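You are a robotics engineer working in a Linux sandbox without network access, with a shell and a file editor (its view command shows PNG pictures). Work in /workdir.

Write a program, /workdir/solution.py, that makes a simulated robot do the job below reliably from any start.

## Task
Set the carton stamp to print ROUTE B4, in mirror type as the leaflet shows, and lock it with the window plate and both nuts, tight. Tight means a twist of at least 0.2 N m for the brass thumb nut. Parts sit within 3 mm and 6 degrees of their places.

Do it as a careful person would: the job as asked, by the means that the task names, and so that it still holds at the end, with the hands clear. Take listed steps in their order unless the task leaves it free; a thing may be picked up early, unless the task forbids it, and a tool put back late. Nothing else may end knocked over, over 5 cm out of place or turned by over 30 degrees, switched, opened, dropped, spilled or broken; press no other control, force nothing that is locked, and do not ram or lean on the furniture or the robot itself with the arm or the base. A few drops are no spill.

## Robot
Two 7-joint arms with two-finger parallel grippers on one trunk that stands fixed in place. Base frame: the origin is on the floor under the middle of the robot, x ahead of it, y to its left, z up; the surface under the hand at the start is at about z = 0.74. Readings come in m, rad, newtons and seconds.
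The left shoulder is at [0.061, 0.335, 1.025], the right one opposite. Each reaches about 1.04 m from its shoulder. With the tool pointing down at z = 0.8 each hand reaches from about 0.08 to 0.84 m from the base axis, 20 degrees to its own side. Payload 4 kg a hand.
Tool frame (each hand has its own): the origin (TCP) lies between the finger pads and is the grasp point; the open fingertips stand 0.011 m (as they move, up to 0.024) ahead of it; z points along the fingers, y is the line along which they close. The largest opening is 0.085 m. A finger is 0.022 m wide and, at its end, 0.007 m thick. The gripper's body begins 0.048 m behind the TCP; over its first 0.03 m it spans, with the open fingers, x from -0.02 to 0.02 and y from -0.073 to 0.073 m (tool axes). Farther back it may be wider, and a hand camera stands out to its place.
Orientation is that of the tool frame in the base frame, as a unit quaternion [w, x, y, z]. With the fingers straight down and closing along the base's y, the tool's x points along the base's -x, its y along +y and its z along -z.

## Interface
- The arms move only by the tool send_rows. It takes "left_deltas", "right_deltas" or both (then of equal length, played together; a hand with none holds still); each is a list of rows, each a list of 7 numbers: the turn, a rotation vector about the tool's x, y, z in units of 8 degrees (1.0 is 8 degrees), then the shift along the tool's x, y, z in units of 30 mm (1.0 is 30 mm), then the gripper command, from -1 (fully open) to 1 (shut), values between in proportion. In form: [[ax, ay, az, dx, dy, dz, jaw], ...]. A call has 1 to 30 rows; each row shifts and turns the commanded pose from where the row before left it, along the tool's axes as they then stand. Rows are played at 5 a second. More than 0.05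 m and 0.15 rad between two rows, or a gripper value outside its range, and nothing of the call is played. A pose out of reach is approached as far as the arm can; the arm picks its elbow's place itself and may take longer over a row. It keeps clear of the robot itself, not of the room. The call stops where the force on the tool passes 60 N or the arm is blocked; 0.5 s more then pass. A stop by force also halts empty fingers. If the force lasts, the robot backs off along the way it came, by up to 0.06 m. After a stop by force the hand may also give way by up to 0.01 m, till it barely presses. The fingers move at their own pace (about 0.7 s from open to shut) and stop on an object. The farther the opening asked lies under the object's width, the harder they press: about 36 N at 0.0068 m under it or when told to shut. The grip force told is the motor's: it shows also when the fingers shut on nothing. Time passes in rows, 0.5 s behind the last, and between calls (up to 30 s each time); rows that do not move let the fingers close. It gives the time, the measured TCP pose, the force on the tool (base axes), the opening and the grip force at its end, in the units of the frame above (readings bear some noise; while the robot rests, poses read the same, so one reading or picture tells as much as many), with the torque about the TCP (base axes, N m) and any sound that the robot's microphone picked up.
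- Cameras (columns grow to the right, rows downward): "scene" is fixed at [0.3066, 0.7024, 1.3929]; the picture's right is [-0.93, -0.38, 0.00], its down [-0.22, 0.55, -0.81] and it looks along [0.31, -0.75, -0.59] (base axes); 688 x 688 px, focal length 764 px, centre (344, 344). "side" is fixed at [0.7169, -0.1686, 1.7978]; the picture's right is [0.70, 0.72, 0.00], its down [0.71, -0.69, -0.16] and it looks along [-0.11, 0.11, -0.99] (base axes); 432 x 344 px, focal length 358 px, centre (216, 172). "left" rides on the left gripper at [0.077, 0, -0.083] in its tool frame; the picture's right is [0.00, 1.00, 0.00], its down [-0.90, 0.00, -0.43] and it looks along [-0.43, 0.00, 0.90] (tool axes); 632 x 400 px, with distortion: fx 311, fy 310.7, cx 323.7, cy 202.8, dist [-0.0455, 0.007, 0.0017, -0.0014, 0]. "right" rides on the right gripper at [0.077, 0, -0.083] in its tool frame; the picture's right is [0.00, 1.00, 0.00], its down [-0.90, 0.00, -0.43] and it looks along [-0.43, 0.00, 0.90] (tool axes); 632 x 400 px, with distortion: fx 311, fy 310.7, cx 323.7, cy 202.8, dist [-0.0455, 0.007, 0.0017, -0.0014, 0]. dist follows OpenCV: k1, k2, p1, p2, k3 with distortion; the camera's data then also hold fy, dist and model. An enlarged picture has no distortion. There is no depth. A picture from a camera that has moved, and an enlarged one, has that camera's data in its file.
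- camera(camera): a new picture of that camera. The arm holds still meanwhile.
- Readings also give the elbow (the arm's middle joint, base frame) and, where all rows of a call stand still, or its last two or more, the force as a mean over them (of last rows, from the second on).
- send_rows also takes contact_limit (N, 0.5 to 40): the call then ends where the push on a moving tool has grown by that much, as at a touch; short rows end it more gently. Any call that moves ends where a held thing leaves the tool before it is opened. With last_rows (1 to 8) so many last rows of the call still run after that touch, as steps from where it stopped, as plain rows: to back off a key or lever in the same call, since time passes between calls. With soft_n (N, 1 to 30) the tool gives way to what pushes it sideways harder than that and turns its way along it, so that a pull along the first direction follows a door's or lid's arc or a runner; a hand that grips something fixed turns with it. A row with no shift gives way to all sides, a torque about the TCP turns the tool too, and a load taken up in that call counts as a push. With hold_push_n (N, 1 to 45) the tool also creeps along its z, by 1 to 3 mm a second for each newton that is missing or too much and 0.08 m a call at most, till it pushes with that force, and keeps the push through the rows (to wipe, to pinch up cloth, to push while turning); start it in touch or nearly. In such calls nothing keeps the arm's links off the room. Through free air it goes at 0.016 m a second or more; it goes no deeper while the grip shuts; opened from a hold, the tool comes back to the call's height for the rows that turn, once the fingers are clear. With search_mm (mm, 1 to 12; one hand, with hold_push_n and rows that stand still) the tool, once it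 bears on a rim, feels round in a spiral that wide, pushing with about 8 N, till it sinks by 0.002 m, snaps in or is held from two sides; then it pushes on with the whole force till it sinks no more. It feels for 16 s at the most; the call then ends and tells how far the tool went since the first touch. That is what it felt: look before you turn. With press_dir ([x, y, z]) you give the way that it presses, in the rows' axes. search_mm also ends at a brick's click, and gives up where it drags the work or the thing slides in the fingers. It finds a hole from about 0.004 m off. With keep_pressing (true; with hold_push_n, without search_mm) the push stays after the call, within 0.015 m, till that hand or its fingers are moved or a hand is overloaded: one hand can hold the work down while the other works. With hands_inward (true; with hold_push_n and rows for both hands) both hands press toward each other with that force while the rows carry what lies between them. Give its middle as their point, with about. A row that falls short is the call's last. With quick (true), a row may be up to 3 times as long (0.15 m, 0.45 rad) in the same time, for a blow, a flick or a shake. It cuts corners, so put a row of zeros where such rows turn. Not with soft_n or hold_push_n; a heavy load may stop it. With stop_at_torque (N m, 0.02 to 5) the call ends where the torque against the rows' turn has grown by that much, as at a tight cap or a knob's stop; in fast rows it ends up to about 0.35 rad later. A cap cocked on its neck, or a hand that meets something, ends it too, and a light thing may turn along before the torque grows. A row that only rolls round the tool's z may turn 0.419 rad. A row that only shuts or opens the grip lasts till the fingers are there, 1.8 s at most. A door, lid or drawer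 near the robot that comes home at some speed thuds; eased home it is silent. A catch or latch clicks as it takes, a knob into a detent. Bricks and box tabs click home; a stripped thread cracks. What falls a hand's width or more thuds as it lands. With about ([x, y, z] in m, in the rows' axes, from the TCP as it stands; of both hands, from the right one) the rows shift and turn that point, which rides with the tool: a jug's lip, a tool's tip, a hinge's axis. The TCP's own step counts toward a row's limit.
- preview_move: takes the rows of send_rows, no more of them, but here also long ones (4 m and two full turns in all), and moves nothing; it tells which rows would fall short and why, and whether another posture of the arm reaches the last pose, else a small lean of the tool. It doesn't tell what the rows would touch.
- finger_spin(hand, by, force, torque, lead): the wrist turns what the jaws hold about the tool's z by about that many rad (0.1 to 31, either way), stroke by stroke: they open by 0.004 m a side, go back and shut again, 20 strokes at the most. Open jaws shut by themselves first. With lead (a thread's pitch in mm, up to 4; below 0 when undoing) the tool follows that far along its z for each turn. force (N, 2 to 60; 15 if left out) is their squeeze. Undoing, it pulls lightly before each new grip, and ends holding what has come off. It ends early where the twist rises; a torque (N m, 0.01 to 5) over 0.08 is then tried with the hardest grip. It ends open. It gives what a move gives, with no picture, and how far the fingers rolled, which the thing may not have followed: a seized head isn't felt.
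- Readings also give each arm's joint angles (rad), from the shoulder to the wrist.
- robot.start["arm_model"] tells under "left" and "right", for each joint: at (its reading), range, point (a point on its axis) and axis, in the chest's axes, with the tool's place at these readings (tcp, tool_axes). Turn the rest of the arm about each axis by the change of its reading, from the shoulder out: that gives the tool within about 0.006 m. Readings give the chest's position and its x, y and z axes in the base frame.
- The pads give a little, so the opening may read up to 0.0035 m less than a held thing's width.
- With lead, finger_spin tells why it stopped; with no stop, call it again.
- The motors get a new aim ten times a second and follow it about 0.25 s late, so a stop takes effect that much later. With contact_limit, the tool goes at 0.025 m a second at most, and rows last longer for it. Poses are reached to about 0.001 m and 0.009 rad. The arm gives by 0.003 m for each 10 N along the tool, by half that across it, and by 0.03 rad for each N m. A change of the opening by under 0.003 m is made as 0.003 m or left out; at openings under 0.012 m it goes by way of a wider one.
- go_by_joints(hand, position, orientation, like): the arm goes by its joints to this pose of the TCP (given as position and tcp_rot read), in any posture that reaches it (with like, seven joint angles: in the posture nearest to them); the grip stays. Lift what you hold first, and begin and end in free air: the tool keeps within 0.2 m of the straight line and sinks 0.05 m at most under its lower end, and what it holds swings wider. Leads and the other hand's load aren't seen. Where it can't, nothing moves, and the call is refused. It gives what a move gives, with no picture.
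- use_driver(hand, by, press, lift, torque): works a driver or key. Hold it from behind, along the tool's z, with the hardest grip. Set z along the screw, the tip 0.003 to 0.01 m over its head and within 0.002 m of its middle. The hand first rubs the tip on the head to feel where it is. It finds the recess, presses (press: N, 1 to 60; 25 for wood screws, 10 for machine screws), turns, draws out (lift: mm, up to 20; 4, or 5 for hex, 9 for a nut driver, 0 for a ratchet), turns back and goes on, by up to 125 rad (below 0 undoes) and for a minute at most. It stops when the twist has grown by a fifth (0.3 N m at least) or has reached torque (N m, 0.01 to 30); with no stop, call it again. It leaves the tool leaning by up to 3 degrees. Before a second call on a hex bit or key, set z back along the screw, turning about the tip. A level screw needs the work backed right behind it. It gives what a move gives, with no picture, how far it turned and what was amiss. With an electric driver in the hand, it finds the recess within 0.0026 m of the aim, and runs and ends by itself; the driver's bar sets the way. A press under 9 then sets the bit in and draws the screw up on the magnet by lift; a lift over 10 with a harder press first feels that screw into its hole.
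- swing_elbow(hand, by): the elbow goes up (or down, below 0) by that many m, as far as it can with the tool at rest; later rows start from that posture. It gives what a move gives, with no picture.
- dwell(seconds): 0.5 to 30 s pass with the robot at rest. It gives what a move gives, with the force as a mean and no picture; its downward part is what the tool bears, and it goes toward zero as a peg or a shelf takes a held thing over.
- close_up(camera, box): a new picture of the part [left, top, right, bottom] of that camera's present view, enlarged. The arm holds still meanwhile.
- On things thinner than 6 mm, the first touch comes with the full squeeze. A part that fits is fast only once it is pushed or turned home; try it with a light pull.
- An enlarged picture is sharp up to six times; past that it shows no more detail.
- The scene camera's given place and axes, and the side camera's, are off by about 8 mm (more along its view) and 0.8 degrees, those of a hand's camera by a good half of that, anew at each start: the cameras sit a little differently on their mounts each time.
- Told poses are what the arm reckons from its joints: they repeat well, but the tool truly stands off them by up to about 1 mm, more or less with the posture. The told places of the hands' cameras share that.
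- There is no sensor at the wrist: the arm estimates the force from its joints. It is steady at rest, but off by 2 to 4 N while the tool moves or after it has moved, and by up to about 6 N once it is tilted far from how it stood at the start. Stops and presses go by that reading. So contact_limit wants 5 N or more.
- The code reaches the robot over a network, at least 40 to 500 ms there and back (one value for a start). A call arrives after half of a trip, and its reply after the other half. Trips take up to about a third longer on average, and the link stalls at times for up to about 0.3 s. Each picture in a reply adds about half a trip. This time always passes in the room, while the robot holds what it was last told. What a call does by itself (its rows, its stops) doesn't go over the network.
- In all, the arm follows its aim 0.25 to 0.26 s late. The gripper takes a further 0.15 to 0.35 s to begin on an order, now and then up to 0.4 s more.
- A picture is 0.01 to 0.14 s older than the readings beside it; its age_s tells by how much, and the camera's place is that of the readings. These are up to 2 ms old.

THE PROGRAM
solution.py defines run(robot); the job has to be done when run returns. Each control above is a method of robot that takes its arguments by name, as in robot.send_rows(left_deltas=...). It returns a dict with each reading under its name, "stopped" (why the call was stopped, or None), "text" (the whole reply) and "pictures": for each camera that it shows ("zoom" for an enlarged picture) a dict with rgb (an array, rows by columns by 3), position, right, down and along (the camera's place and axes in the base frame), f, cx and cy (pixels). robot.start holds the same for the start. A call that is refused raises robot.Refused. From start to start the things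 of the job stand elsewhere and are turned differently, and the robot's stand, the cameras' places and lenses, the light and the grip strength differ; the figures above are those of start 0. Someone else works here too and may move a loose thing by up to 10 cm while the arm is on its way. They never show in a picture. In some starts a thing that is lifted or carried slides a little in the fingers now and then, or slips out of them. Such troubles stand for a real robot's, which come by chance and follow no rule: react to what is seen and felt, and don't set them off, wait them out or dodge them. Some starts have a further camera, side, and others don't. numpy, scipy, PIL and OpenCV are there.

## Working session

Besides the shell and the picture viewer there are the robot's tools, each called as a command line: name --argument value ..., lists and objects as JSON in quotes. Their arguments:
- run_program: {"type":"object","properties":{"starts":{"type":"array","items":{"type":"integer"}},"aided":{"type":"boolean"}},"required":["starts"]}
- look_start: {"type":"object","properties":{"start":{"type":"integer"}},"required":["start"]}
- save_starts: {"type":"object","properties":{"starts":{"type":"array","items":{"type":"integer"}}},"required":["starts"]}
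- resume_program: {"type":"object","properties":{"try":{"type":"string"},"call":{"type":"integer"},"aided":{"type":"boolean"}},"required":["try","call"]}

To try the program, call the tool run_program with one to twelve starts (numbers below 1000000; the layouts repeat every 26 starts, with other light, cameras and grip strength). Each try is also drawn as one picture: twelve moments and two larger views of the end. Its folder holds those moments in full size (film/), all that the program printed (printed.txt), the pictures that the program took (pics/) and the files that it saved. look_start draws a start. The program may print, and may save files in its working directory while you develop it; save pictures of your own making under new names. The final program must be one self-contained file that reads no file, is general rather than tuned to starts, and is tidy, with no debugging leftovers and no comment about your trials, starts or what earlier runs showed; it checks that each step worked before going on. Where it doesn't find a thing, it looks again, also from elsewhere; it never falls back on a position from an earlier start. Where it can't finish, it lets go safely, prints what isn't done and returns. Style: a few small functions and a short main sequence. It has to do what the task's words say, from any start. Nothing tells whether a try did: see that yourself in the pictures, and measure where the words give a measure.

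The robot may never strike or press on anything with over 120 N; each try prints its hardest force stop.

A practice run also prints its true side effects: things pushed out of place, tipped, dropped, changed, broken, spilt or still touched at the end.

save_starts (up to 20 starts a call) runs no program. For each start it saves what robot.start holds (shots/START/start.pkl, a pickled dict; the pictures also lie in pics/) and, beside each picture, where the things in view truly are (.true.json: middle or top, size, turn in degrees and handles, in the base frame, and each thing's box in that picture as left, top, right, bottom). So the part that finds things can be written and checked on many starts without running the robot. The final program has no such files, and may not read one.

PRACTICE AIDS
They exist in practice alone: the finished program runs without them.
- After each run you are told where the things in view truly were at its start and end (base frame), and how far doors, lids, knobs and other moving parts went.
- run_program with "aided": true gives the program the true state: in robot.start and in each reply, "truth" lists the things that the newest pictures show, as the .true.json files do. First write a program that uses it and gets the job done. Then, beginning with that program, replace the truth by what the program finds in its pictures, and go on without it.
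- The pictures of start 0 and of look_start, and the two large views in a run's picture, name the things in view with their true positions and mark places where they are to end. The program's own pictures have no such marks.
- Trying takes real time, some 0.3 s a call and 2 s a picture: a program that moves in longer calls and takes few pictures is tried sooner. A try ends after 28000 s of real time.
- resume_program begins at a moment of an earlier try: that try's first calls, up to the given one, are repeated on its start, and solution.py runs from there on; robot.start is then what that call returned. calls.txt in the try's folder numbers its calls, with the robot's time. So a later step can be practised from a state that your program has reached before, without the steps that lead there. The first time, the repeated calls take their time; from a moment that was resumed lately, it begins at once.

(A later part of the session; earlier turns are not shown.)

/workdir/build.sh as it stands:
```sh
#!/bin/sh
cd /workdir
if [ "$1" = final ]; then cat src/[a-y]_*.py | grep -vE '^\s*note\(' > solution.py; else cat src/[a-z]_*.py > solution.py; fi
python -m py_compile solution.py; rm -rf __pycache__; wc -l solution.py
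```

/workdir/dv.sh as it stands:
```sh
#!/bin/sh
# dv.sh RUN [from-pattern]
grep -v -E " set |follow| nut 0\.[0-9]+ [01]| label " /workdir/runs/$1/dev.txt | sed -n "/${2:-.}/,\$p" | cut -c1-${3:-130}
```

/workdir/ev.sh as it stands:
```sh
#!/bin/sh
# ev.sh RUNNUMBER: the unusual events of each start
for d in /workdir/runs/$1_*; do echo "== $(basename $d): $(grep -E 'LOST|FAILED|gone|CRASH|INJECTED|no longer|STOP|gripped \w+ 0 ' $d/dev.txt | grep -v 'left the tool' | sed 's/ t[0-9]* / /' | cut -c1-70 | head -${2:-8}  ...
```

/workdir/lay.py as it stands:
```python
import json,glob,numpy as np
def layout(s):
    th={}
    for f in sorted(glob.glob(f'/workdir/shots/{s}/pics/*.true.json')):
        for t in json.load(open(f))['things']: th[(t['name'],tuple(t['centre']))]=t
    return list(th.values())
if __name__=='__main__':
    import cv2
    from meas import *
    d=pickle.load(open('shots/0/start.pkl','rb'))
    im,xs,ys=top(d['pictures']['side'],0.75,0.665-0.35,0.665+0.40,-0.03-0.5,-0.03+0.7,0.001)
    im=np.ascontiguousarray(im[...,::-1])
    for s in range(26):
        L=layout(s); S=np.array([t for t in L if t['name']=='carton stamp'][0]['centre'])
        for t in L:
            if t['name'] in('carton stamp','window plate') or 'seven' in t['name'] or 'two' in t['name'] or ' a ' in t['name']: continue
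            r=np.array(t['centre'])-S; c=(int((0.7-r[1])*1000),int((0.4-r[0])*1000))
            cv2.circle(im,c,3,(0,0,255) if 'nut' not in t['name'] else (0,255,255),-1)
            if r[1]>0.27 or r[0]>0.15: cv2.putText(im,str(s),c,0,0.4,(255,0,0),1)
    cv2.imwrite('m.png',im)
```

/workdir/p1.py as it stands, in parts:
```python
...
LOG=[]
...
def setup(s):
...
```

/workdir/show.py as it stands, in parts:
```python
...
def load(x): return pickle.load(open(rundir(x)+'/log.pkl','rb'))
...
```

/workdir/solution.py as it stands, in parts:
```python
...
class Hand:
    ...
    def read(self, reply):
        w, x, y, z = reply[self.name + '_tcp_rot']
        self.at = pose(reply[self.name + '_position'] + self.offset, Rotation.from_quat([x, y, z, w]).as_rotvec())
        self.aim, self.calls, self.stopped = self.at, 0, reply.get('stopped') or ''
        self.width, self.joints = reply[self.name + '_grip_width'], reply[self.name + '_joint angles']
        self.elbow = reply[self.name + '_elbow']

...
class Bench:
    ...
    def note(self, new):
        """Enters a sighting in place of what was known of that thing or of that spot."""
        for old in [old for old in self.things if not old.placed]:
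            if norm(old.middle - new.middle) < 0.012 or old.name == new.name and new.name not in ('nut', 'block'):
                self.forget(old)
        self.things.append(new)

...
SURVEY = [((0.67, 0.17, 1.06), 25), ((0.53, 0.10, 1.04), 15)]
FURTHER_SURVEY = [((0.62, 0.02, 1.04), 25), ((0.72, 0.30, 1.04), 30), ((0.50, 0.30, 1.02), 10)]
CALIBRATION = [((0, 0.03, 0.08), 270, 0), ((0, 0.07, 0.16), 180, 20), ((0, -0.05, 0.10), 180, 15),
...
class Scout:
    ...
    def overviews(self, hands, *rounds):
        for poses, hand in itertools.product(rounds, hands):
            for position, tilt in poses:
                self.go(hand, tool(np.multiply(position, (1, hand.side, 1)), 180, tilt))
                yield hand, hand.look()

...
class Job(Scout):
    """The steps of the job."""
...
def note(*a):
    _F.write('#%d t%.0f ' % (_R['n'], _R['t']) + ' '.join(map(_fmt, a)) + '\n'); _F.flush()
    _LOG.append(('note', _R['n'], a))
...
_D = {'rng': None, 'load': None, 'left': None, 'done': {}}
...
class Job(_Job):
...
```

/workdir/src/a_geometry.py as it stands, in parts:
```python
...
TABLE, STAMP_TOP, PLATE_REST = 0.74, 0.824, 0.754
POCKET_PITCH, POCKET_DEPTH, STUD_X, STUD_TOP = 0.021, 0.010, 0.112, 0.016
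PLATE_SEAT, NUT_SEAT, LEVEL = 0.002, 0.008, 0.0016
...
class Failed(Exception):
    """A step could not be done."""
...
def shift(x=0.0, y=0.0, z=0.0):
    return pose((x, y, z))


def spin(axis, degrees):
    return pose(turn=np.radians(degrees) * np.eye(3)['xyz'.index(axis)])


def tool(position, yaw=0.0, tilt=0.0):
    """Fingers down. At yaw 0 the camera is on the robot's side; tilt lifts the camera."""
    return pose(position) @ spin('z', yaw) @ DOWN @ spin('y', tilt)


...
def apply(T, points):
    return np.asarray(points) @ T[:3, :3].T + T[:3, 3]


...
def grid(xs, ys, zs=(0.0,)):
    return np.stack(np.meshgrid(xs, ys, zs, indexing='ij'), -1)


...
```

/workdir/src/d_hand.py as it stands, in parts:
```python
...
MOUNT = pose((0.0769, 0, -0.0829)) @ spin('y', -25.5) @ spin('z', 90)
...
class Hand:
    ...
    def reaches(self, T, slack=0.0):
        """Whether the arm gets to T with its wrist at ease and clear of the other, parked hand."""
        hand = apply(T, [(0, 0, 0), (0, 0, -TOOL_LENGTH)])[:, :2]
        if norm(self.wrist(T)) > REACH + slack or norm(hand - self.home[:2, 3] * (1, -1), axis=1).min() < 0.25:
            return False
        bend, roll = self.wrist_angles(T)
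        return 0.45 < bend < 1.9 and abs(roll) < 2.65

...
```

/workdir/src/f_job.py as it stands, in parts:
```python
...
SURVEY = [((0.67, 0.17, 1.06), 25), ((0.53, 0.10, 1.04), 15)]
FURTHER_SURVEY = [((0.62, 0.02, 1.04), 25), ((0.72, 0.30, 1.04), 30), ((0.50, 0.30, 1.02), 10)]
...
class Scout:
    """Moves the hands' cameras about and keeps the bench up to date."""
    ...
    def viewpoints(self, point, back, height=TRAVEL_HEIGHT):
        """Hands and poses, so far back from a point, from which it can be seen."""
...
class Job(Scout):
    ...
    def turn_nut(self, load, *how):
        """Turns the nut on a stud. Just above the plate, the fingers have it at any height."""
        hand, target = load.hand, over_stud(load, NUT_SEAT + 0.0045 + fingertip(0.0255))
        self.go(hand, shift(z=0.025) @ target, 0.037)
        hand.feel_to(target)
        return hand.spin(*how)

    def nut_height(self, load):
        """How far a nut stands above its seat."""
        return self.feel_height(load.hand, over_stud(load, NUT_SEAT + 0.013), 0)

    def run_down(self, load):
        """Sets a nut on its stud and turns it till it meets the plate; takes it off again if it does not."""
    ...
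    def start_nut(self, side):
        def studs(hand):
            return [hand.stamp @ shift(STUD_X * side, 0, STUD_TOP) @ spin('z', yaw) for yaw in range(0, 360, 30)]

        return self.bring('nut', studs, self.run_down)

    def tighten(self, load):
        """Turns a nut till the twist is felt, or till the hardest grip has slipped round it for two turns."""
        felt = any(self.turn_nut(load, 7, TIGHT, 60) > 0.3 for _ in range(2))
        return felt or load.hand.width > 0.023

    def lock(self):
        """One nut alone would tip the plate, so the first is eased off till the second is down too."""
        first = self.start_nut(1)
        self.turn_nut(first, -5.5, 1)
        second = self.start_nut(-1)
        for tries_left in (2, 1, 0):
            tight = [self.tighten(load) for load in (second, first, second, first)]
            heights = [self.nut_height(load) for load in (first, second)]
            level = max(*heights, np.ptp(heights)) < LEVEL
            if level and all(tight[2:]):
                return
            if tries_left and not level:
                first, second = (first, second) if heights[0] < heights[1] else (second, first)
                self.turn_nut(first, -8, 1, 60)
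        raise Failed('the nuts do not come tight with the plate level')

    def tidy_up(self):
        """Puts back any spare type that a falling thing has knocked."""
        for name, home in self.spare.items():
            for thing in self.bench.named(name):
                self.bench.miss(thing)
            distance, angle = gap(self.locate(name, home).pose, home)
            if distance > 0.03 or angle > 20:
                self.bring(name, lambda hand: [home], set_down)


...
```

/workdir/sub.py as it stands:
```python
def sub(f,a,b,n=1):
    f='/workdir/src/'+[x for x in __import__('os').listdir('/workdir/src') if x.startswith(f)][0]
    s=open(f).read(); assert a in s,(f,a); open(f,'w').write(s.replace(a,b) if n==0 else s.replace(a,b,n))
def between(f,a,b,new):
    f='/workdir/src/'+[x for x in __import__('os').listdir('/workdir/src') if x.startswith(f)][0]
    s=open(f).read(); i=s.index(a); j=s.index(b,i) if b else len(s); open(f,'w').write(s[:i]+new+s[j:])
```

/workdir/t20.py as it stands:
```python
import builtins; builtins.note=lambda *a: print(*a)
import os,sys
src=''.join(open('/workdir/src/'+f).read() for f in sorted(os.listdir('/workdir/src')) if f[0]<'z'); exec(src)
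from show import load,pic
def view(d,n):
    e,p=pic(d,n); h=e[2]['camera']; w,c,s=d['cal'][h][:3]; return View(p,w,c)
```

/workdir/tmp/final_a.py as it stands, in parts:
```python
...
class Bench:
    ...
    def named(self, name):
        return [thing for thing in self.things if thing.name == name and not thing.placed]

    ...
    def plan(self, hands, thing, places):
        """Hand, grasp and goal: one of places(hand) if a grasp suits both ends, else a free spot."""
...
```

View /workdir/m.png

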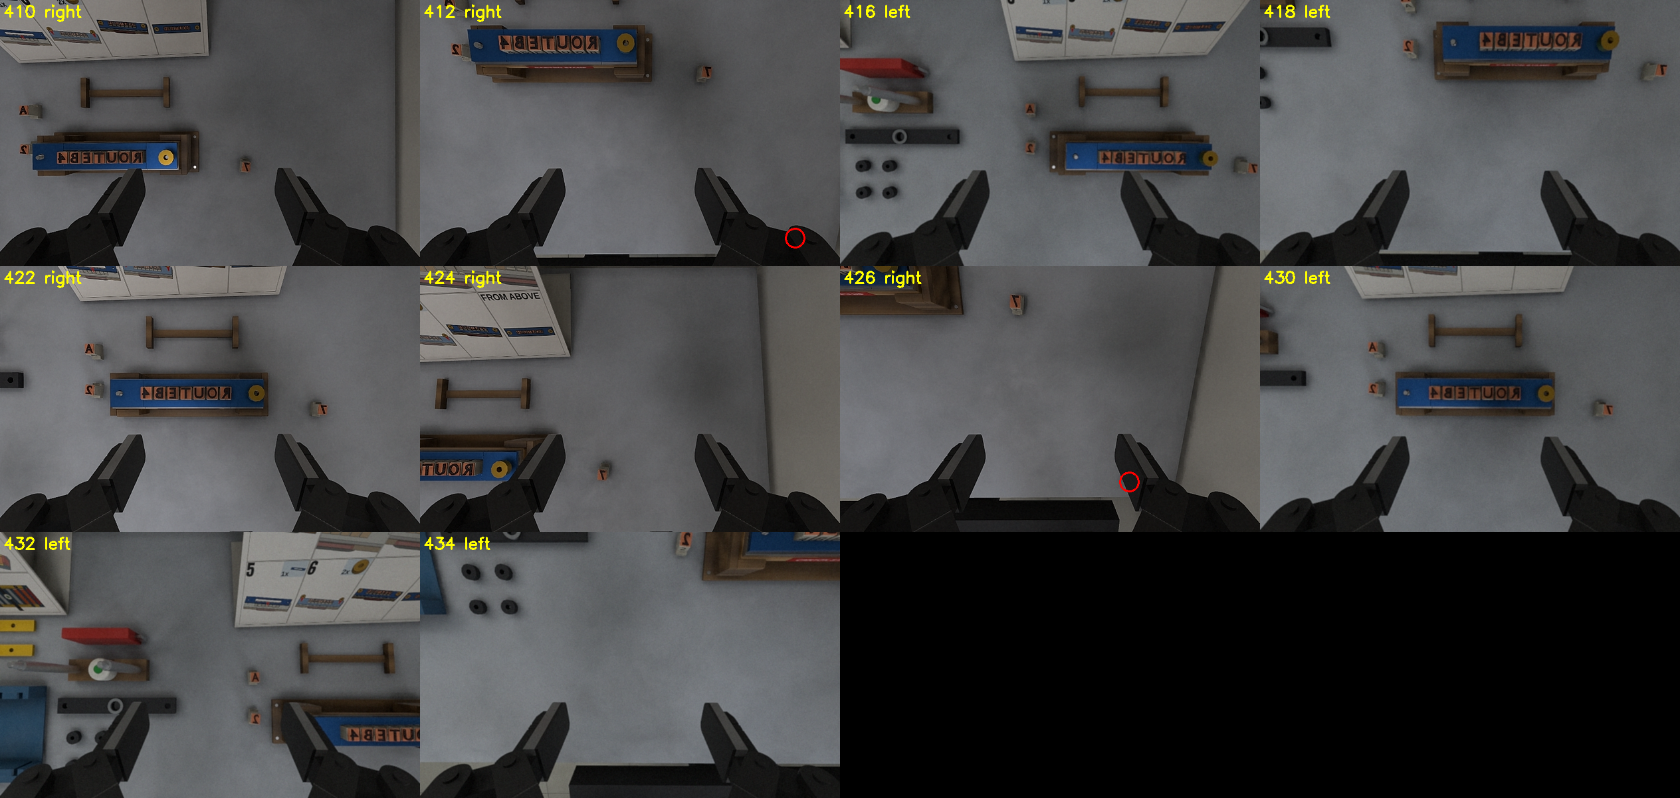

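```bash
cd /workdir; cat > t58.py <<'E'
from p1 import *
d=load('036_start4023'); im=pic(d,422)[1]['rgb'].mean(-1); mask=cv2.dilate(((im<75)&(np.arange(im.shape[0])[:,None]>240)).astype(np.uint8),np.ones((25,25)))>0
v=view(d,422); G=grid(np.arange(0.25,0.96,0.02),np.arange(-0.56,0.57,0.02),[0.75])[:,:,0]
def seen(poses):
    n=np.zeros(G.shape[:2],int)
    for side in(1,-1):
        for pos,tilt in poses:
            p=apply(inv(tool(np.multiply(pos,(1,side,1)),180,tilt)@MOUNT),G); px=(p[...,:2]/p[...,2:]*v.f+v.centre).astype(int)
            ok=(px[...,0]>10)&(px[...,0]<mask.shape[1]-10)&(px[...,1]>10)&(px[...,1]<mask.shape[0]-10)
            n+=ok&~mask[np.clip(px[...,1],0,mask.shape[0]-1),np.clip(px[...,0],0,mask.shape[1]-1)]
    return n
base=seen(SURVEY+FURTHER_SURVEY); print('blind',(base==0).sum(),'of',base.size)
for r in base[::-1][::2]: print(''.join('.#'[int(x==0)] for x in r[::-1]))
hands,b=setup(19); best=[]
for x in(0.36,0.40,0.44,0.48):
  for y in(0.2,0.26,0.32,0.38):
    for tilt in(-10,0,10,20):
        if hands[1].reaches(tool((x,-y,1.02),180,tilt)): best.append((int(((base+seen([((x,y,1.02),tilt)]))==0).sum()),x,y,tilt))
print(sorted(best)[:8])
for x in(0.275,0.32,0.37):
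    row=''
    for y in(-0.474,-0.38,-0.25,-0.1,0.1,0.25,0.38,0.474):
        hands,b=setup(19); th=b.named('nut')[0]; th.pose=shift(x,y,TABLE)
        try: l=b.plan(hands,th,lambda h:[b.stamp@shift(STUD_X,0,STUD_TOP)@spin('z',a) for a in range(0,360,30)]); row+=' %s%s%2.0f'%(l.hand.name[0],'=' if l.final else '>',LOG[-1][6])
        except Failed: row+=' ----'
    print(x,row,'views',len(Scout.viewpoints(type('S',(),dict(bench=b,hands=hands)),np.array([x,-0.474,0.76]),0.09)))
E
python t58.py
```

```text
blind 52 of 2052
.........................................................
.........................................................
.........................................................
.........................................................
.........................................................
.........................................................
.........................................................
.........................................................
.........................................................
.........................................................
.........................................................
.........................................................
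.........................................................
.........................................................
.........................................................
.........................................................
.######..........................................######.#
######............................................#######
[(0, 0.36, 0.2, -10), (0, 0.36, 0.2, 0), (0, 0.36, 0.2, 10), (0, 0.36, 0.2, 20), (0, 0.36, 0.26, -10), (0, 0.36, 0.26, 0), (0, 0.36, 0.32, -10), (0, 0.36, 0.32, 0)]
0.275  r>12 r>12 r>12 l> 0 r= 0 l>12 l>12 l>12 views 4
0.32  r>12 r> 6 r> 6 l> 0 r= 0 l> 6 l> 6 l> 6 views 5
0.37  r> 6 r> 6 r> 6 r= 0 r= 0 l> 6 l> 6 l> 6 views 5
```

```bash
cd /workdir; sed -i 's/^print(sorted(best)\[:8\])/print([b for b in best if b[0]==0]); sys.exit()/' t58.py; python t58.py | tail -1; python - <<'E'
from sub import *
between('f',"    def lock(self):","    def tidy_up(self):",'''    def lock(self):
        """One nut alone would tip the plate, so the first is eased off till the second is down too."""
        first = self.start_nut(1)
        self.turn_nut(first, -5.5, 1)
        second = self.start_nut(-1)
        for tries_left in (2, 1, 0):
            tight = [self.tighten(load) for load in (second, first, second, first)]
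            heights = [self.nut_height(load) for load in (first, second)]
            level = max(*heights, np.ptp(heights)) < LEVEL
            if level and all(tight[2:]):
                return
            if tries_left and not level:
                self.level_plate(*((first, second) if heights[0] > heights[1] else (second, first)))
        raise Failed('the nuts do not come tight with the plate level')

''')
sub('f',"    def lock(self):",'''    def level_plate(self, high, low):
        """The higher nut levers the lower one fast, so it is undone first. Then both are run down anew."""
        self.turn_nut(high, -8, 1, 60)
        self.turn_nut(low, -20, 1, 60)
        self.run_down(high)
        self.turn_nut(high, -5.5, 1)
        self.run_down(low)

    def lock(self):''')
E
```

```text
[(0, 0.36, 0.2, -10), (0, 0.36, 0.2, 0), (0, 0.36, 0.2, 10), (0, 0.36, 0.2, 20), (0, 0.36, 0.26, -10), (0, 0.36, 0.26, 0), (0, 0.36, 0.32, -10), (0, 0.36, 0.32, 0), (0, 0.36, 0.38, -10), (0, 0.36, 0.38, 0), (0, 0.4, 0.2, -10), (0, 0.4, 0.2, 0), (0, 0.4, 0.2, 10), (0, 0.4, 0.26, -10), (0, 0.4, 0.26, 0), (0, 0.4, 0.32, -10), (0, 0.4, 0.38, -10), (0, 0.44, 0.2, -10), (0, 0.44, 0.2, 0), (0, 0.44, 0.26, -10), (0, 0.44, 0.32, -10), (0, 0.44, 0.38, -10), (0, 0.48, 0.2, -10)]
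```

```bash
cd /workdir; python - <<'E'
from sub import *
sub('f',"FURTHER_SURVEY = [((0.62, 0.02, 1.04), 25), ((0.72, 0.30, 1.04), 30), ((0.50, 0.30, 1.02), 10)]",
"FURTHER_SURVEY = [((0.62, 0.02, 1.04), 25), ((0.72, 0.30, 1.04), 30), ((0.50, 0.30, 1.02), 10), ((0.44, 0.20, 1.02), 0)]")
E
awk 'length>120' src/[a-y]_*.py; ./build.sh; cat >> solution.py <<'E'

_tn, _nh, _gr = Job.turn_nut, Job.nut_height, Job.get_ready
def _turn(self, load, *how):
    twist = _tn(self, load, *how)
    _D['turns'] = _D.get('turns', 0) + 1
    return 0.06 if _D['turns'] == 1 else twist
def _height(self, load):
    h = _nh(self, load)
    _D['hs'] = _D.get('hs', 0) + 1
    if _D['hs'] == 1: note('INJECTED high nut'); return 0
    return h
def _ready(self):
    _gr(self)
    for hand, view in self.overviews(self.hands, FURTHER_SURVEY[2:]): note('further', hand.name, hand.elbow, np.array(hand.joints))
Job.turn_nut, Job.nut_height, Job.get_ready = _turn, _height, _ready
E
```

```text
        note('plan', thing.name, chosen.hand.name, chosen.final, best, chosen.grasp.width, slant(thing.pose @ chosen.grasp.closing @ DOWN), slant(chosen.goal), thing.middle)
1482 solution.py
```

run_program --starts '[4013,2990,4020]' --aided true

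```text
start 4013: the program ran to its end; ended at 2270 s after 660 calls; force stops 0; side effects: none; picture: runs/037_start4013/film.png
truly, at the start (base frame, m): letter r block middle [0.798, 0.211, 0.758], turned -103.0 degrees; letter o block middle [0.591, -0.362, 0.758], turned -168.0 degrees; letter u block middle [0.7, -0.292, 0.758], turned -169.0 degrees; letter t block middle [0.59, 0.202, 0.758], turned 102.0 degrees; letter e block middle [0.492, -0.247, 0.758], turned -91.0 degrees; letter b block middle [0.564, -0.204, 0.758], turned -8.0 degrees; figure four block middle [0.605, -0.155, 0.758], turned 176.0 degrees; window plate middle [0.795, -0.076, 0.757], turned -88.0 degrees; brass thumb nut middle [0.519, 0.006, 0.746], turned 95.0 degrees; brass thumb nut middle [0.492, 0.056, 0.746], turned 71.0 degrees; figure seven block middle [0.635, -0.34, 0.758], turned -95.0 degrees; carton stamp middle [0.665, -0.08, 0.795], turned -90.0 degrees; figure two block middle [0.675, 0.12, 0.758], turned -96.0 degrees
truly, at the end (base frame, m): letter r block middle [0.665, -0.142, 0.832], turned -90.0 degrees; letter o block middle [0.665, -0.122, 0.832], turned -90.0 degrees; letter u block middle [0.665, -0.1, 0.832], turned -90.0 degrees; letter t block middle [0.665, -0.08, 0.832], turned -90.0 degrees; letter e block middle [0.665, -0.058, 0.832], turned -90.0 degrees; letter b block middle [0.665, -0.038, 0.832], turned -90.0 degrees; figure four block middle [0.665, -0.017, 0.832], turned -90.0 degrees; window plate middle [0.665, -0.079, 0.831], turned -90.0 degrees; brass thumb nut middle [0.518, 0.005, 0.746], turned -23.0 degrees; brass thumb nut middle [0.665, 0.032, 0.837], turned -161.0 degrees; black thumb nut middle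 [0.575, 0.432, 0.746], turned 90.0 degrees; black thumb nut middle [0.575, 0.49, 0.746], turned 90.0 degrees; figure seven block middle [0.635, -0.34, 0.758], turned -95.0 degrees; black thumb nut middle [0.633, 0.432, 0.746], turned 90.0 degrees; black thumb nut middle [0.633, 0.49, 0.746], turned 90.0 degrees; arch beam middle [0.697, 0.403, 0.748], turned -90.0 degrees
Stopped: a nut does not run down its stud. Not done: tightening the nuts, tidying up.

start 2990: the program ran to its end; ended at 1680 s after 477 calls; force stops 0; side effects: none; picture: runs/037_start2990/film.png
truly, at the start (base frame, m): letter r block middle [0.757, 0.256, 0.758], turned 67.0 degrees; letter o block middle [0.566, -0.081, 0.758], turned -172.0 degrees; letter u block middle [0.575, -0.205, 0.758], turned -36.0 degrees; letter t block middle [0.505, 0.314, 0.758], turned 169.0 degrees; letter e block middle [0.798, -0.314, 0.758], turned 180.0 degrees; letter b block middle [0.571, 0.135, 0.758], turned 108.0 degrees; figure four block middle [0.546, -0.016, 0.758], turned -115.0 degrees; window plate middle [0.795, -0.03, 0.757], turned -90.0 degrees; brass thumb nut middle [0.496, 0.164, 0.746], turned -94.0 degrees; brass thumb nut middle [0.499, -0.194, 0.746], turned 141.0 degrees; figure seven block middle [0.635, -0.29, 0.758], turned -95.0 degrees; figure two block middle [0.675, 0.17, 0.758], turned -96.0 degrees; carton stamp middle [0.665, -0.03, 0.795], turned -90.0 degrees
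truly, at the end (base frame, m): letter r block middle [0.665, -0.093, 0.832], turned -90.0 degrees; letter o block middle [0.665, -0.072, 0.832], turned -90.0 degrees; letter u block middle [0.665, -0.051, 0.832], turned -90.0 degrees; letter t block middle [0.664, -0.029, 0.832], turned -90.0 degrees; letter e block middle [0.664, -0.009, 0.832], turned -90.0 degrees; letter b block middle [0.664, 0.013, 0.832], turned -90.0 degrees; figure four block middle [0.664, 0.034, 0.832], turned -90.0 degrees; window plate middle [0.664, -0.029, 0.829], turned -90.0 degrees; brass thumb nut middle [0.664, 0.083, 0.838], turned 149.0 degrees; brass thumb nut middle [0.665, -0.141, 0.838], turned -143.0 degrees; black thumb nut middle [0.575, 0.482, 0.746], turned 90.0 degrees; black thumb nut middle [0.575, 0.54, 0.746], turned 90.0 degrees; figure seven block middle [0.635, -0.29, 0.758], turned -95.0 degrees; black thumb nut middle [0.633, 0.482, 0.746], turned 90.0 degrees; black thumb nut middle [0.633, 0.54, 0.746], turned 90.0 degrees; arch beam middle [0.697, 0.453, 0.748], turned -90.0 degrees
The stamp is set to ROUTE B4 and locked.

start 4020: the program ran to its end; ended at 1603 s after 450 calls; force stops 0; side effects: none; picture: runs/037_start4020/film.png
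truly, at the start (base frame, m): letter r block middle [0.622, 0.305, 0.758], turned -110.0 degrees; letter o block middle [0.53, -0.024, 0.758], turned 8.0 degrees; letter u block middle [0.481, -0.054, 0.758], turned 123.0 degrees; letter t block middle [0.764, 0.408, 0.758], turned 90.0 degrees; letter e block middle [0.74, 0.049, 0.758], turned 161.0 degrees; letter b block middle [0.602, 0.357, 0.758], turned -135.0 degrees; figure four block middle [0.524, -0.18, 0.758], turned -121.0 degrees; window plate middle [0.795, 0.07, 0.757], turned -90.0 degrees; brass thumb nut middle [0.702, 0.38, 0.746], turned -127.0 degrees; brass thumb nut middle [0.471, 0.042, 0.746], turned -171.0 degrees; figure two block middle [0.675, 0.27, 0.758], turned -96.0 degrees; figure seven block middle [0.635, -0.19, 0.758], turned -95.0 degrees; carton stamp middle [0.665, 0.07, 0.795], turned -90.0 degrees; black thumb nut middle [0.575, 0.582, 0.746], turned 90.0 degrees
truly, at the end (base frame, m): letter r block middle [0.665, 0.007, 0.832], turned -91.0 degrees; letter o block middle [0.665, 0.028, 0.832], turned -89.0 degrees; letter u block middle [0.665, 0.049, 0.832], turned -90.0 degrees; letter t block middle [0.665, 0.071, 0.832], turned -90.0 degrees; letter e block middle [0.665, 0.091, 0.832], turned -90.0 degrees; letter b block middle [0.665, 0.112, 0.832], turned -90.0 degrees; figure four block middle [0.665, 0.133, 0.832], turned -90.0 degrees; window plate middle [0.664, 0.071, 0.829], turned -90.0 degrees; brass thumb nut middle [0.665, 0.182, 0.838], turned 42.0 degrees; brass thumb nut middle [0.665, -0.042, 0.838], turned -102.0 degrees; black thumb nut middle [0.575, 0.582, 0.746], turned 90.0 degrees; figure two block middle [0.675, 0.27, 0.758],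 turned -96.0 degrees; figure seven block middle [0.635, -0.19, 0.758], turned -95.0 degrees; black thumb nut middle [0.633, 0.582, 0.746], turned 90.0 degrees; black thumb nut middle [0.575, 0.64, 0.746], turned 90.0 degrees; arch beam middle [0.697, 0.553, 0.748], turned -90.0 degrees
The stamp is set to ROUTE B4 and locked.
```

```bash
cd /workdir; for s in 4013 2990 4020; do echo "$s: $(sed -n '/INJECTED/,$p' runs/037_start$s/dev.txt | awk '$3=="spin"{printf " [%s>%.1f%s]",$4,$6,($7=="the"?"*":"")} $3=="height"{printf " h%.1f",$4} $3=="FAILED"||$3=="LOST"{printf " %s",$3}')"; done; grep -h further runs/037_start4013/dev.txt; python - <<'E'
import pickle
for s in (4013,2990,4020):
    d=pickle.load(open(f'/workdir/runs/037_start{s}/log.pkl','rb'))
    print(s,{h:max(e[3][h+'_grasp_force'] for e in d['log'] if e[0]!='note' and h+'_grasp_force' in e[3]) for h in('left','right')})
E
```

```text
4013:  [-5.5>-5.5] [12.5>12.5] [12.5>12.4] [12.5>12.4] [12.5>4.9*] h-2.4 [7>0.8*] [7>7.0] [7>7.0] [7>7.0] [7>7.0] [7>4.6*] h2.8 h-2.4 [-8>-8.0] [-20>-12.4] [12.5>0.0*] h2.7 [12.5>0.0*] h2.6 [12.5>0.0*] h2.5 [12.5>0.0*] h2.7 [12.5>0.0*] h2.8 [12.5>0.0*] h2.6 [12.5>0.0*] h2.7 [12.5>0.0*] h2.8 [12.5>0.0*] h2.7 [12.5>0.0*] h2.7 [-12.5>-12.0] [-12.5>-8.9]
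2990:  [-5.5>-5.5] [12.5>12.5] [12.5>12.5] [12.5>12.0] [12.5>2.8*] h-2.2 [7>1.9*] [7>5.0*] [7>0.2*] [7>0.0*] h1.6 h-2.1 [-8>-8.0] [-20>-12.9] [12.5>12.5] [12.5>9.4*] h-1.8 [-5.5>-5.5] [12.5>8.2*] h-1.3 [7>1.9*] [7>3.5*] [7>0.0*] [7>0.4*] h-1.1 h-1.6
4020:  [-5.5>-5.5] [12.5>12.5] [12.5>11.7] [12.5>11.7] [12.5>6.5*] h-2.5 [7>1.1*] [7>3.5*] [7>0.0*] [7>0.4*] h1.8 h-2.3 [-8>-8.0] [-20>-13.4] [12.5>12.5] [12.5>9.8*] h-1.3 [-5.5>-5.5] [12.5>9.4*] h-1.8 [7>1.9*] [7>3.0*] [7>0.2*] [7>0.0*] h-0.9 h-2.0
#73 t127 further left (0.1503 0.3 1.435) [ 0.4  0.2  0.4  1.7 -0.1  1.   0. ]
#75 t130 further left (0.1509 0.2789 1.433) [ 0.6  0.2  0.3  1.7 -0.1  1.2 -0.2]
#79 t139 further right (0.1529 -0.3251 1.435) [ 0.1  0.2  0.   1.7  0.   1.  -0.1]
#81 t142 further right (0.1609 -0.3047 1.432) [ 0.3  0.3 -0.   1.7  0.   1.2 -0.3]
4013 {'left': 24.2, 'right': 24.3}
2990 {'left': 42.4, 'right': 42.4}
4020 {'left': 39.4, 'right': 39.3}
```

```bash
cd /workdir; python - <<'E'
from sub import *
between('f',"    def level_plate(self, high, low):","    def tidy_up(self):",'''    def seat_nuts(self):
        """One nut alone would tip the plate, so the first is eased off till the second is down too."""
        first = self.start_nut(1)
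        self.turn_nut(first, -5.5, 1)
        second = self.start_nut(-1)
        # A tipped plate has to be set right now: once tight, the nuts lever each other fast.
        if self.nut_height(first) > self.nut_height(second) + LEVEL:
            self.turn_nut(second, -12.5, 1)
            self.run_down(first)
            self.turn_nut(first, -5.5, 1)
            self.run_down(second)
        return second, first

    def lock(self):
        nuts = self.seat_nuts()
        for _ in range(2):
            tight = [self.tighten(load) for load in nuts * 2]
            heights = [self.nut_height(load) for load in nuts]
            if all(tight[2:]) and max(*heights, np.ptp(heights)) < LEVEL:
                return
        raise Failed('the nuts do not come tight with the plate level')

''')
E
./build.sh; cat >> solution.py <<'E'

_tn, _nh = Job.turn_nut, Job.nut_height
def _turn(self, load, *how):
    twist = _tn(self, load, *how)
    _D['turns'] = _D.get('turns', 0) + 1
    return 0.06 if _D['turns'] == 1 else twist
def _height(self, load):
    h = _nh(self, load)
    _D['hs'] = _D.get('hs', 0) + 1
    if _D['hs'] == 1: note('INJECTED high nut'); return 0
    return h
Job.turn_nut, Job.nut_height = _turn, _height
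E
```

```text
1481 solution.py
```

run_program --starts '[4013,4002,4020]' --aided true

```text
start 4013: the program ran to its end; ended at 1921 s after 497 calls; force stops 0; side effects: none; picture: runs/038_start4013/film.png
truly, at the start (base frame, m): letter r block middle [0.798, 0.211, 0.758], turned -103.0 degrees; letter o block middle [0.591, -0.362, 0.758], turned -168.0 degrees; letter u block middle [0.7, -0.292, 0.758], turned -169.0 degrees; letter t block middle [0.59, 0.202, 0.758], turned 102.0 degrees; letter e block middle [0.492, -0.247, 0.758], turned -91.0 degrees; letter b block middle [0.564, -0.204, 0.758], turned -8.0 degrees; figure four block middle [0.605, -0.155, 0.758], turned 176.0 degrees; window plate middle [0.795, -0.076, 0.757], turned -88.0 degrees; brass thumb nut middle [0.519, 0.006, 0.746], turned 95.0 degrees; brass thumb nut middle [0.492, 0.056, 0.746], turned 71.0 degrees; figure seven block middle [0.635, -0.34, 0.758], turned -95.0 degrees; carton stamp middle [0.665, -0.08, 0.795], turned -90.0 degrees; figure two block middle [0.675, 0.12, 0.758], turned -96.0 degrees
truly, at the end (base frame, m): letter r block middle [0.665, -0.142, 0.832], turned -91.0 degrees; letter o block middle [0.665, -0.121, 0.832], turned -90.0 degrees; letter u block middle [0.665, -0.1, 0.832], turned -90.0 degrees; letter t block middle [0.665, -0.08, 0.832], turned -90.0 degrees; letter e block middle [0.665, -0.058, 0.832], turned -90.0 degrees; letter b block middle [0.665, -0.037, 0.832], turned -90.0 degrees; figure four block middle [0.665, -0.017, 0.832], turned -90.0 degrees; window plate middle [0.664, -0.079, 0.829], turned -90.0 degrees; brass thumb nut middle [0.665, -0.191, 0.838], turned 175.0 degrees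; brass thumb nut middle [0.666, 0.033, 0.838], turned 9.0 degrees; black thumb nut middle [0.575, 0.432, 0.746], turned 90.0 degrees; black thumb nut middle [0.575, 0.49, 0.746], turned 90.0 degrees; figure seven block middle [0.635, -0.34, 0.758], turned -95.0 degrees; black thumb nut middle [0.633, 0.432, 0.746], turned 90.0 degrees; black thumb nut middle [0.633, 0.49, 0.746], turned 90.0 degrees; arch beam middle [0.697, 0.403, 0.748], turned -90.0 degrees
The stamp is set to ROUTE B4 and locked.

start 4002: the program ran to its end; ended at 1203 s after 605 calls; force stops 0; side effects: set nut1 on the floor; picture: runs/038_start4002/film.png
truly, at the start (base frame, m): letter r block middle [0.638, 0.287, 0.758], turned 87.0 degrees; letter o block middle [0.564, 0.096, 0.758], turned 54.0 degrees; letter u block middle [0.546, -0.052, 0.758], turned -59.0 degrees; letter t block middle [0.734, 0.129, 0.758], turned 170.0 degrees; letter e block middle [0.604, -0.337, 0.758], turned -1.0 degrees; letter b block middle [0.589, 0.198, 0.758], turned 44.0 degrees; figure four block middle [0.876, -0.224, 0.758], turned 131.0 degrees; window plate middle [0.795, 0.02, 0.757], turned -90.0 degrees; brass thumb nut middle [0.758, -0.169, 0.746], turned 83.0 degrees; brass thumb nut middle [0.561, -0.2, 0.746], turned 155.0 degrees; carton stamp middle [0.665, 0.02, 0.795], turned -90.0 degrees; figure seven block middle [0.635, -0.24, 0.758], turned -95.0 degrees; figure two block middle [0.675, 0.22, 0.758], turned -96.0 degrees; letter a block middle [0.755, 0.22, 0.758], turned -88.0 degrees
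truly, at the end (base frame, m): letter r block middle [0.664, -0.042, 0.832], turned -90.0 degrees; letter o block middle [0.665, -0.022, 0.832], turned -90.0 degrees; letter u block middle [0.665, -0.001, 0.832], turned -90.0 degrees; letter t block middle [0.664, 0.02, 0.832], turned -90.0 degrees; letter e block middle [0.664, 0.042, 0.832], turned -90.0 degrees; letter b block middle [0.665, 0.062, 0.832], turned -90.0 degrees; figure four block middle [0.665, 0.083, 0.832], turned -90.0 degrees; window plate middle [0.665, 0.021, 0.829], turned -90.0 degrees; brass thumb nut middle [0.664, -0.092, 0.842], turned -23.0 degrees; brass thumb nut middle [0.076, -0.521, 0.006], turned 0.0 degrees; black thumb nut middle [0.575, 0.532, 0.746], turned 90.0 degrees; black thumb nut middle [0.575, 0.59, 0.746], turned 90.0 degrees; figure seven block middle [0.635, -0.24, 0.758], turned -95.0 degrees; black thumb nut middle [0.633, 0.532, 0.746], turned 90.0 degrees; black thumb nut middle [0.633, 0.59, 0.746], turned 90.0 degrees; figure two block middle [0.675, 0.22, 0.758], turned -96.0 degrees
Stopped: nut is not in sight. Not done: tightening the nuts, tidying up.

start 4020: the program ran to its end; ended at 1349 s after 384 calls; force stops 0; side effects: none; picture: runs/038_start4020/film.png
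truly, at the start (base frame, m): letter r block middle [0.622, 0.305, 0.758], turned -110.0 degrees; letter o block middle [0.53, -0.024, 0.758], turned 8.0 degrees; letter u block middle [0.481, -0.054, 0.758], turned 123.0 degrees; letter t block middle [0.764, 0.408, 0.758], turned 90.0 degrees; letter e block middle [0.74, 0.049, 0.758], turned 161.0 degrees; letter b block middle [0.602, 0.357, 0.758], turned -135.0 degrees; figure four block middle [0.524, -0.18, 0.758], turned -121.0 degrees; window plate middle [0.795, 0.07, 0.757], turned -90.0 degrees; brass thumb nut middle [0.702, 0.38, 0.746], turned -127.0 degrees; brass thumb nut middle [0.471, 0.042, 0.746], turned -171.0 degrees; figure two block middle [0.675, 0.27, 0.758], turned -96.0 degrees; figure seven block middle [0.635, -0.19, 0.758], turned -95.0 degrees; carton stamp middle [0.665, 0.07, 0.795], turned -90.0 degrees; black thumb nut middle [0.575, 0.582, 0.746], turned 90.0 degrees
truly, at the end (base frame, m): letter r block middle [0.666, 0.007, 0.832], turned -90.0 degrees; letter o block middle [0.665, 0.029, 0.832], turned -90.0 degrees; letter u block middle [0.665, 0.05, 0.832], turned -90.0 degrees; letter t block middle [0.665, 0.071, 0.832], turned -90.0 degrees; letter e block middle [0.665, 0.092, 0.832], turned -90.0 degrees; letter b block middle [0.665, 0.112, 0.832], turned -90.0 degrees; figure four block middle [0.665, 0.133, 0.832], turned -90.0 degrees; window plate middle [0.665, 0.071, 0.829], turned -90.0 degrees; brass thumb nut middle [0.666, -0.042, 0.838], turned 29.0 degrees; brass thumb nut middle [0.665, 0.182, 0.838], turned 99.0 degrees; black thumb nut middle [0.575, 0.582, 0.746], turned 90.0 degrees; figure two block middle [0.675, 0.27, 0.758], turned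 -96.0 degrees; figure seven block middle [0.635, -0.19, 0.758], turned -95.0 degrees; black thumb nut middle [0.633, 0.582, 0.746], turned 90.0 degrees; black thumb nut middle [0.575, 0.64, 0.746], turned 90.0 degrees; arch beam middle [0.697, 0.553, 0.748], turned -90.0 degrees
The stamp is set to ROUTE B4 and locked.
```

```bash
cd /workdir; ./ev.sh 038 14; ./dv.sh 038_start4002 INJECTED 150 | head -24; for s in 4013 4020; do echo "$s: $(sed -n '/INJECTED/,$p' runs/038_start$s/dev.txt | awk '$3=="spin"{printf " [%s>%.1f%s]",$4,$6,($7=="the"?"*":"")} $3=="height"{printf " h%.1f",$4}')"; done; echo; for d in runs/02[1389]_* runs/03[678]_*; do n=$(grep -c 'LOST nut' $d/dev.txt); i=$(grep -c 'INJECTED nut\|INJECTED on' $d/dev.txt); [ $n -gt 0 ] && [ $i = 0 ] && echo "$(basename $d) nut slips $n: $(cut -c1-40 $d/printed.txt | tail -1)"; done; ls -d runs/02[1389]_* runs/03[678]_* | wc -l
```

```text
== 038_start4002: #254 LOST nut [ 0.712 -0.131  0.93 ];#266 LOST nut [ 0.56  -0.199  0.831];#281 gone nut;#282 no longer fits False;#291 LOST nut [ 0.522 -0.019  0.852];#301 LOST nut [ 0.524 -0.166  0.93 ];#338 INJECTED high nut;#411 FAILED nut is not in sight;#476 FAILED nut is not in sight;#540 FAILED nut is not in sight;#604 FAILED nut is not in sight;
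== 038_start4013: #223 LOST 4 [ 0.606 -0.155  0.881];#303 INJECTED high nut;
== 038_start4020: #223 gripped nut 0 [-0.4  0.1 -0.8];#253 INJECTED high nut;
#338 t725 INJECTED high nut
#343 t758 spin -5.5 1 -5.498  0.0371 61.55
#350 t771 strays nut ()
#352 t773 strays nut ()
#357 t783 strays nut ()
#359 t785 strays nut ()
#363 t794 strays nut ()
#365 t797 strays nut ()
#367 t799 strays nut ()
#369 t801 strays nut ()
#373 t810 strays nut ()
#375 t812 strays nut ()
#377 t815 strays nut ()
#379 t816 strays nut ()
#383 t825 strays nut ()
#385 t827 strays nut ()
#389 t836 strays nut ()
#391 t838 strays nut ()
#395 t848 strays nut ()
#397 t851 strays nut ()
#399 t854 strays nut ()
#401 t855 strays nut ()
#405 t864 strays nut ()
#407 t867 strays nut ()
4013:  [-5.5>-5.5] [12.5>12.0] [12.5>12.5] [12.5>12.5] [12.5>3.0*] h-2.3 h2.9 h-2.3 [-12.5>-12.5] [12.5>12.5] [12.5>7.0*] h-1.2 [-5.5>-5.5] [12.5>10.3*] h-1.6 [7>7.0] [7>7.0] [7>7.0] [7>7.0] [7>1.9*] [7>7.0] [7>7.0] h-1.8 h-0.6
4020:  [-5.5>-5.5] [12.5>12.0] [12.5>12.0] [12.5>12.5] [12.5>3.8*] h-2.0 h1.9 h-2.2 [-12.5>-12.5] [12.5>11.7] [12.5>7.1*] h-2.1 [-5.5>-5.5] [12.5>9.1*] h-1.6 [7>1.9*] [7>2.5*] [7>0.2*] [7>0.4*] h-2.1 h-1.4

021_start56 nut slips 1: The stamp is set to ROUTE B4 and locked.
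023_start106 nut slips 8: Stopped: nut is not in sight. Not done: 
023_start111 nut slips 1: Stopped: the nuts do not come tight with
023_start118 nut slips 2: The stamp is set to ROUTE B4 and locked.
028_start2006 nut slips 5: Stopped: nut is not in sight. Not done: 
029_start3004 nut slips 1: The stamp is set to ROUTE B4 and locked.
029_start3010 nut slips 2: The stamp is set to ROUTE B4 and locked.
036_start4023 nut slips 5: Stopped: nut is not in sight. Not done: 
038_start4002 nut slips 4: Stopped: nut is not in sight. Not done: 
55
```

```bash
cd /workdir && cat build.sh && ./build.sh final && wc -l solution.py && awk 'length>120' solution.py | head; grep -n 'note(' solution.py; grep -n -i 'inject\|truth\|debug' solution.py; python -m pyflakes solution.py 2>&1 | head; python -c "import ast;ast.parse(open('solution.py').read())"
```

```text
#!/bin/sh
cd /workdir
if [ "$1" = final ]; then cat src/[a-y]_*.py | grep -vE '^\s*note\(' > solution.py; else cat src/[a-z]_*.py > solution.py; fi
python -m py_compile solution.py; rm -rf __pycache__; wc -l solution.py
1392 solution.py
1392 solution.py
852:    def note(self, new):
1050:                    bench.note(plate)
1061:                        bench.note(thing)
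1075:            self.bench.note(thing)
python3.13: No module named pyflakes
```

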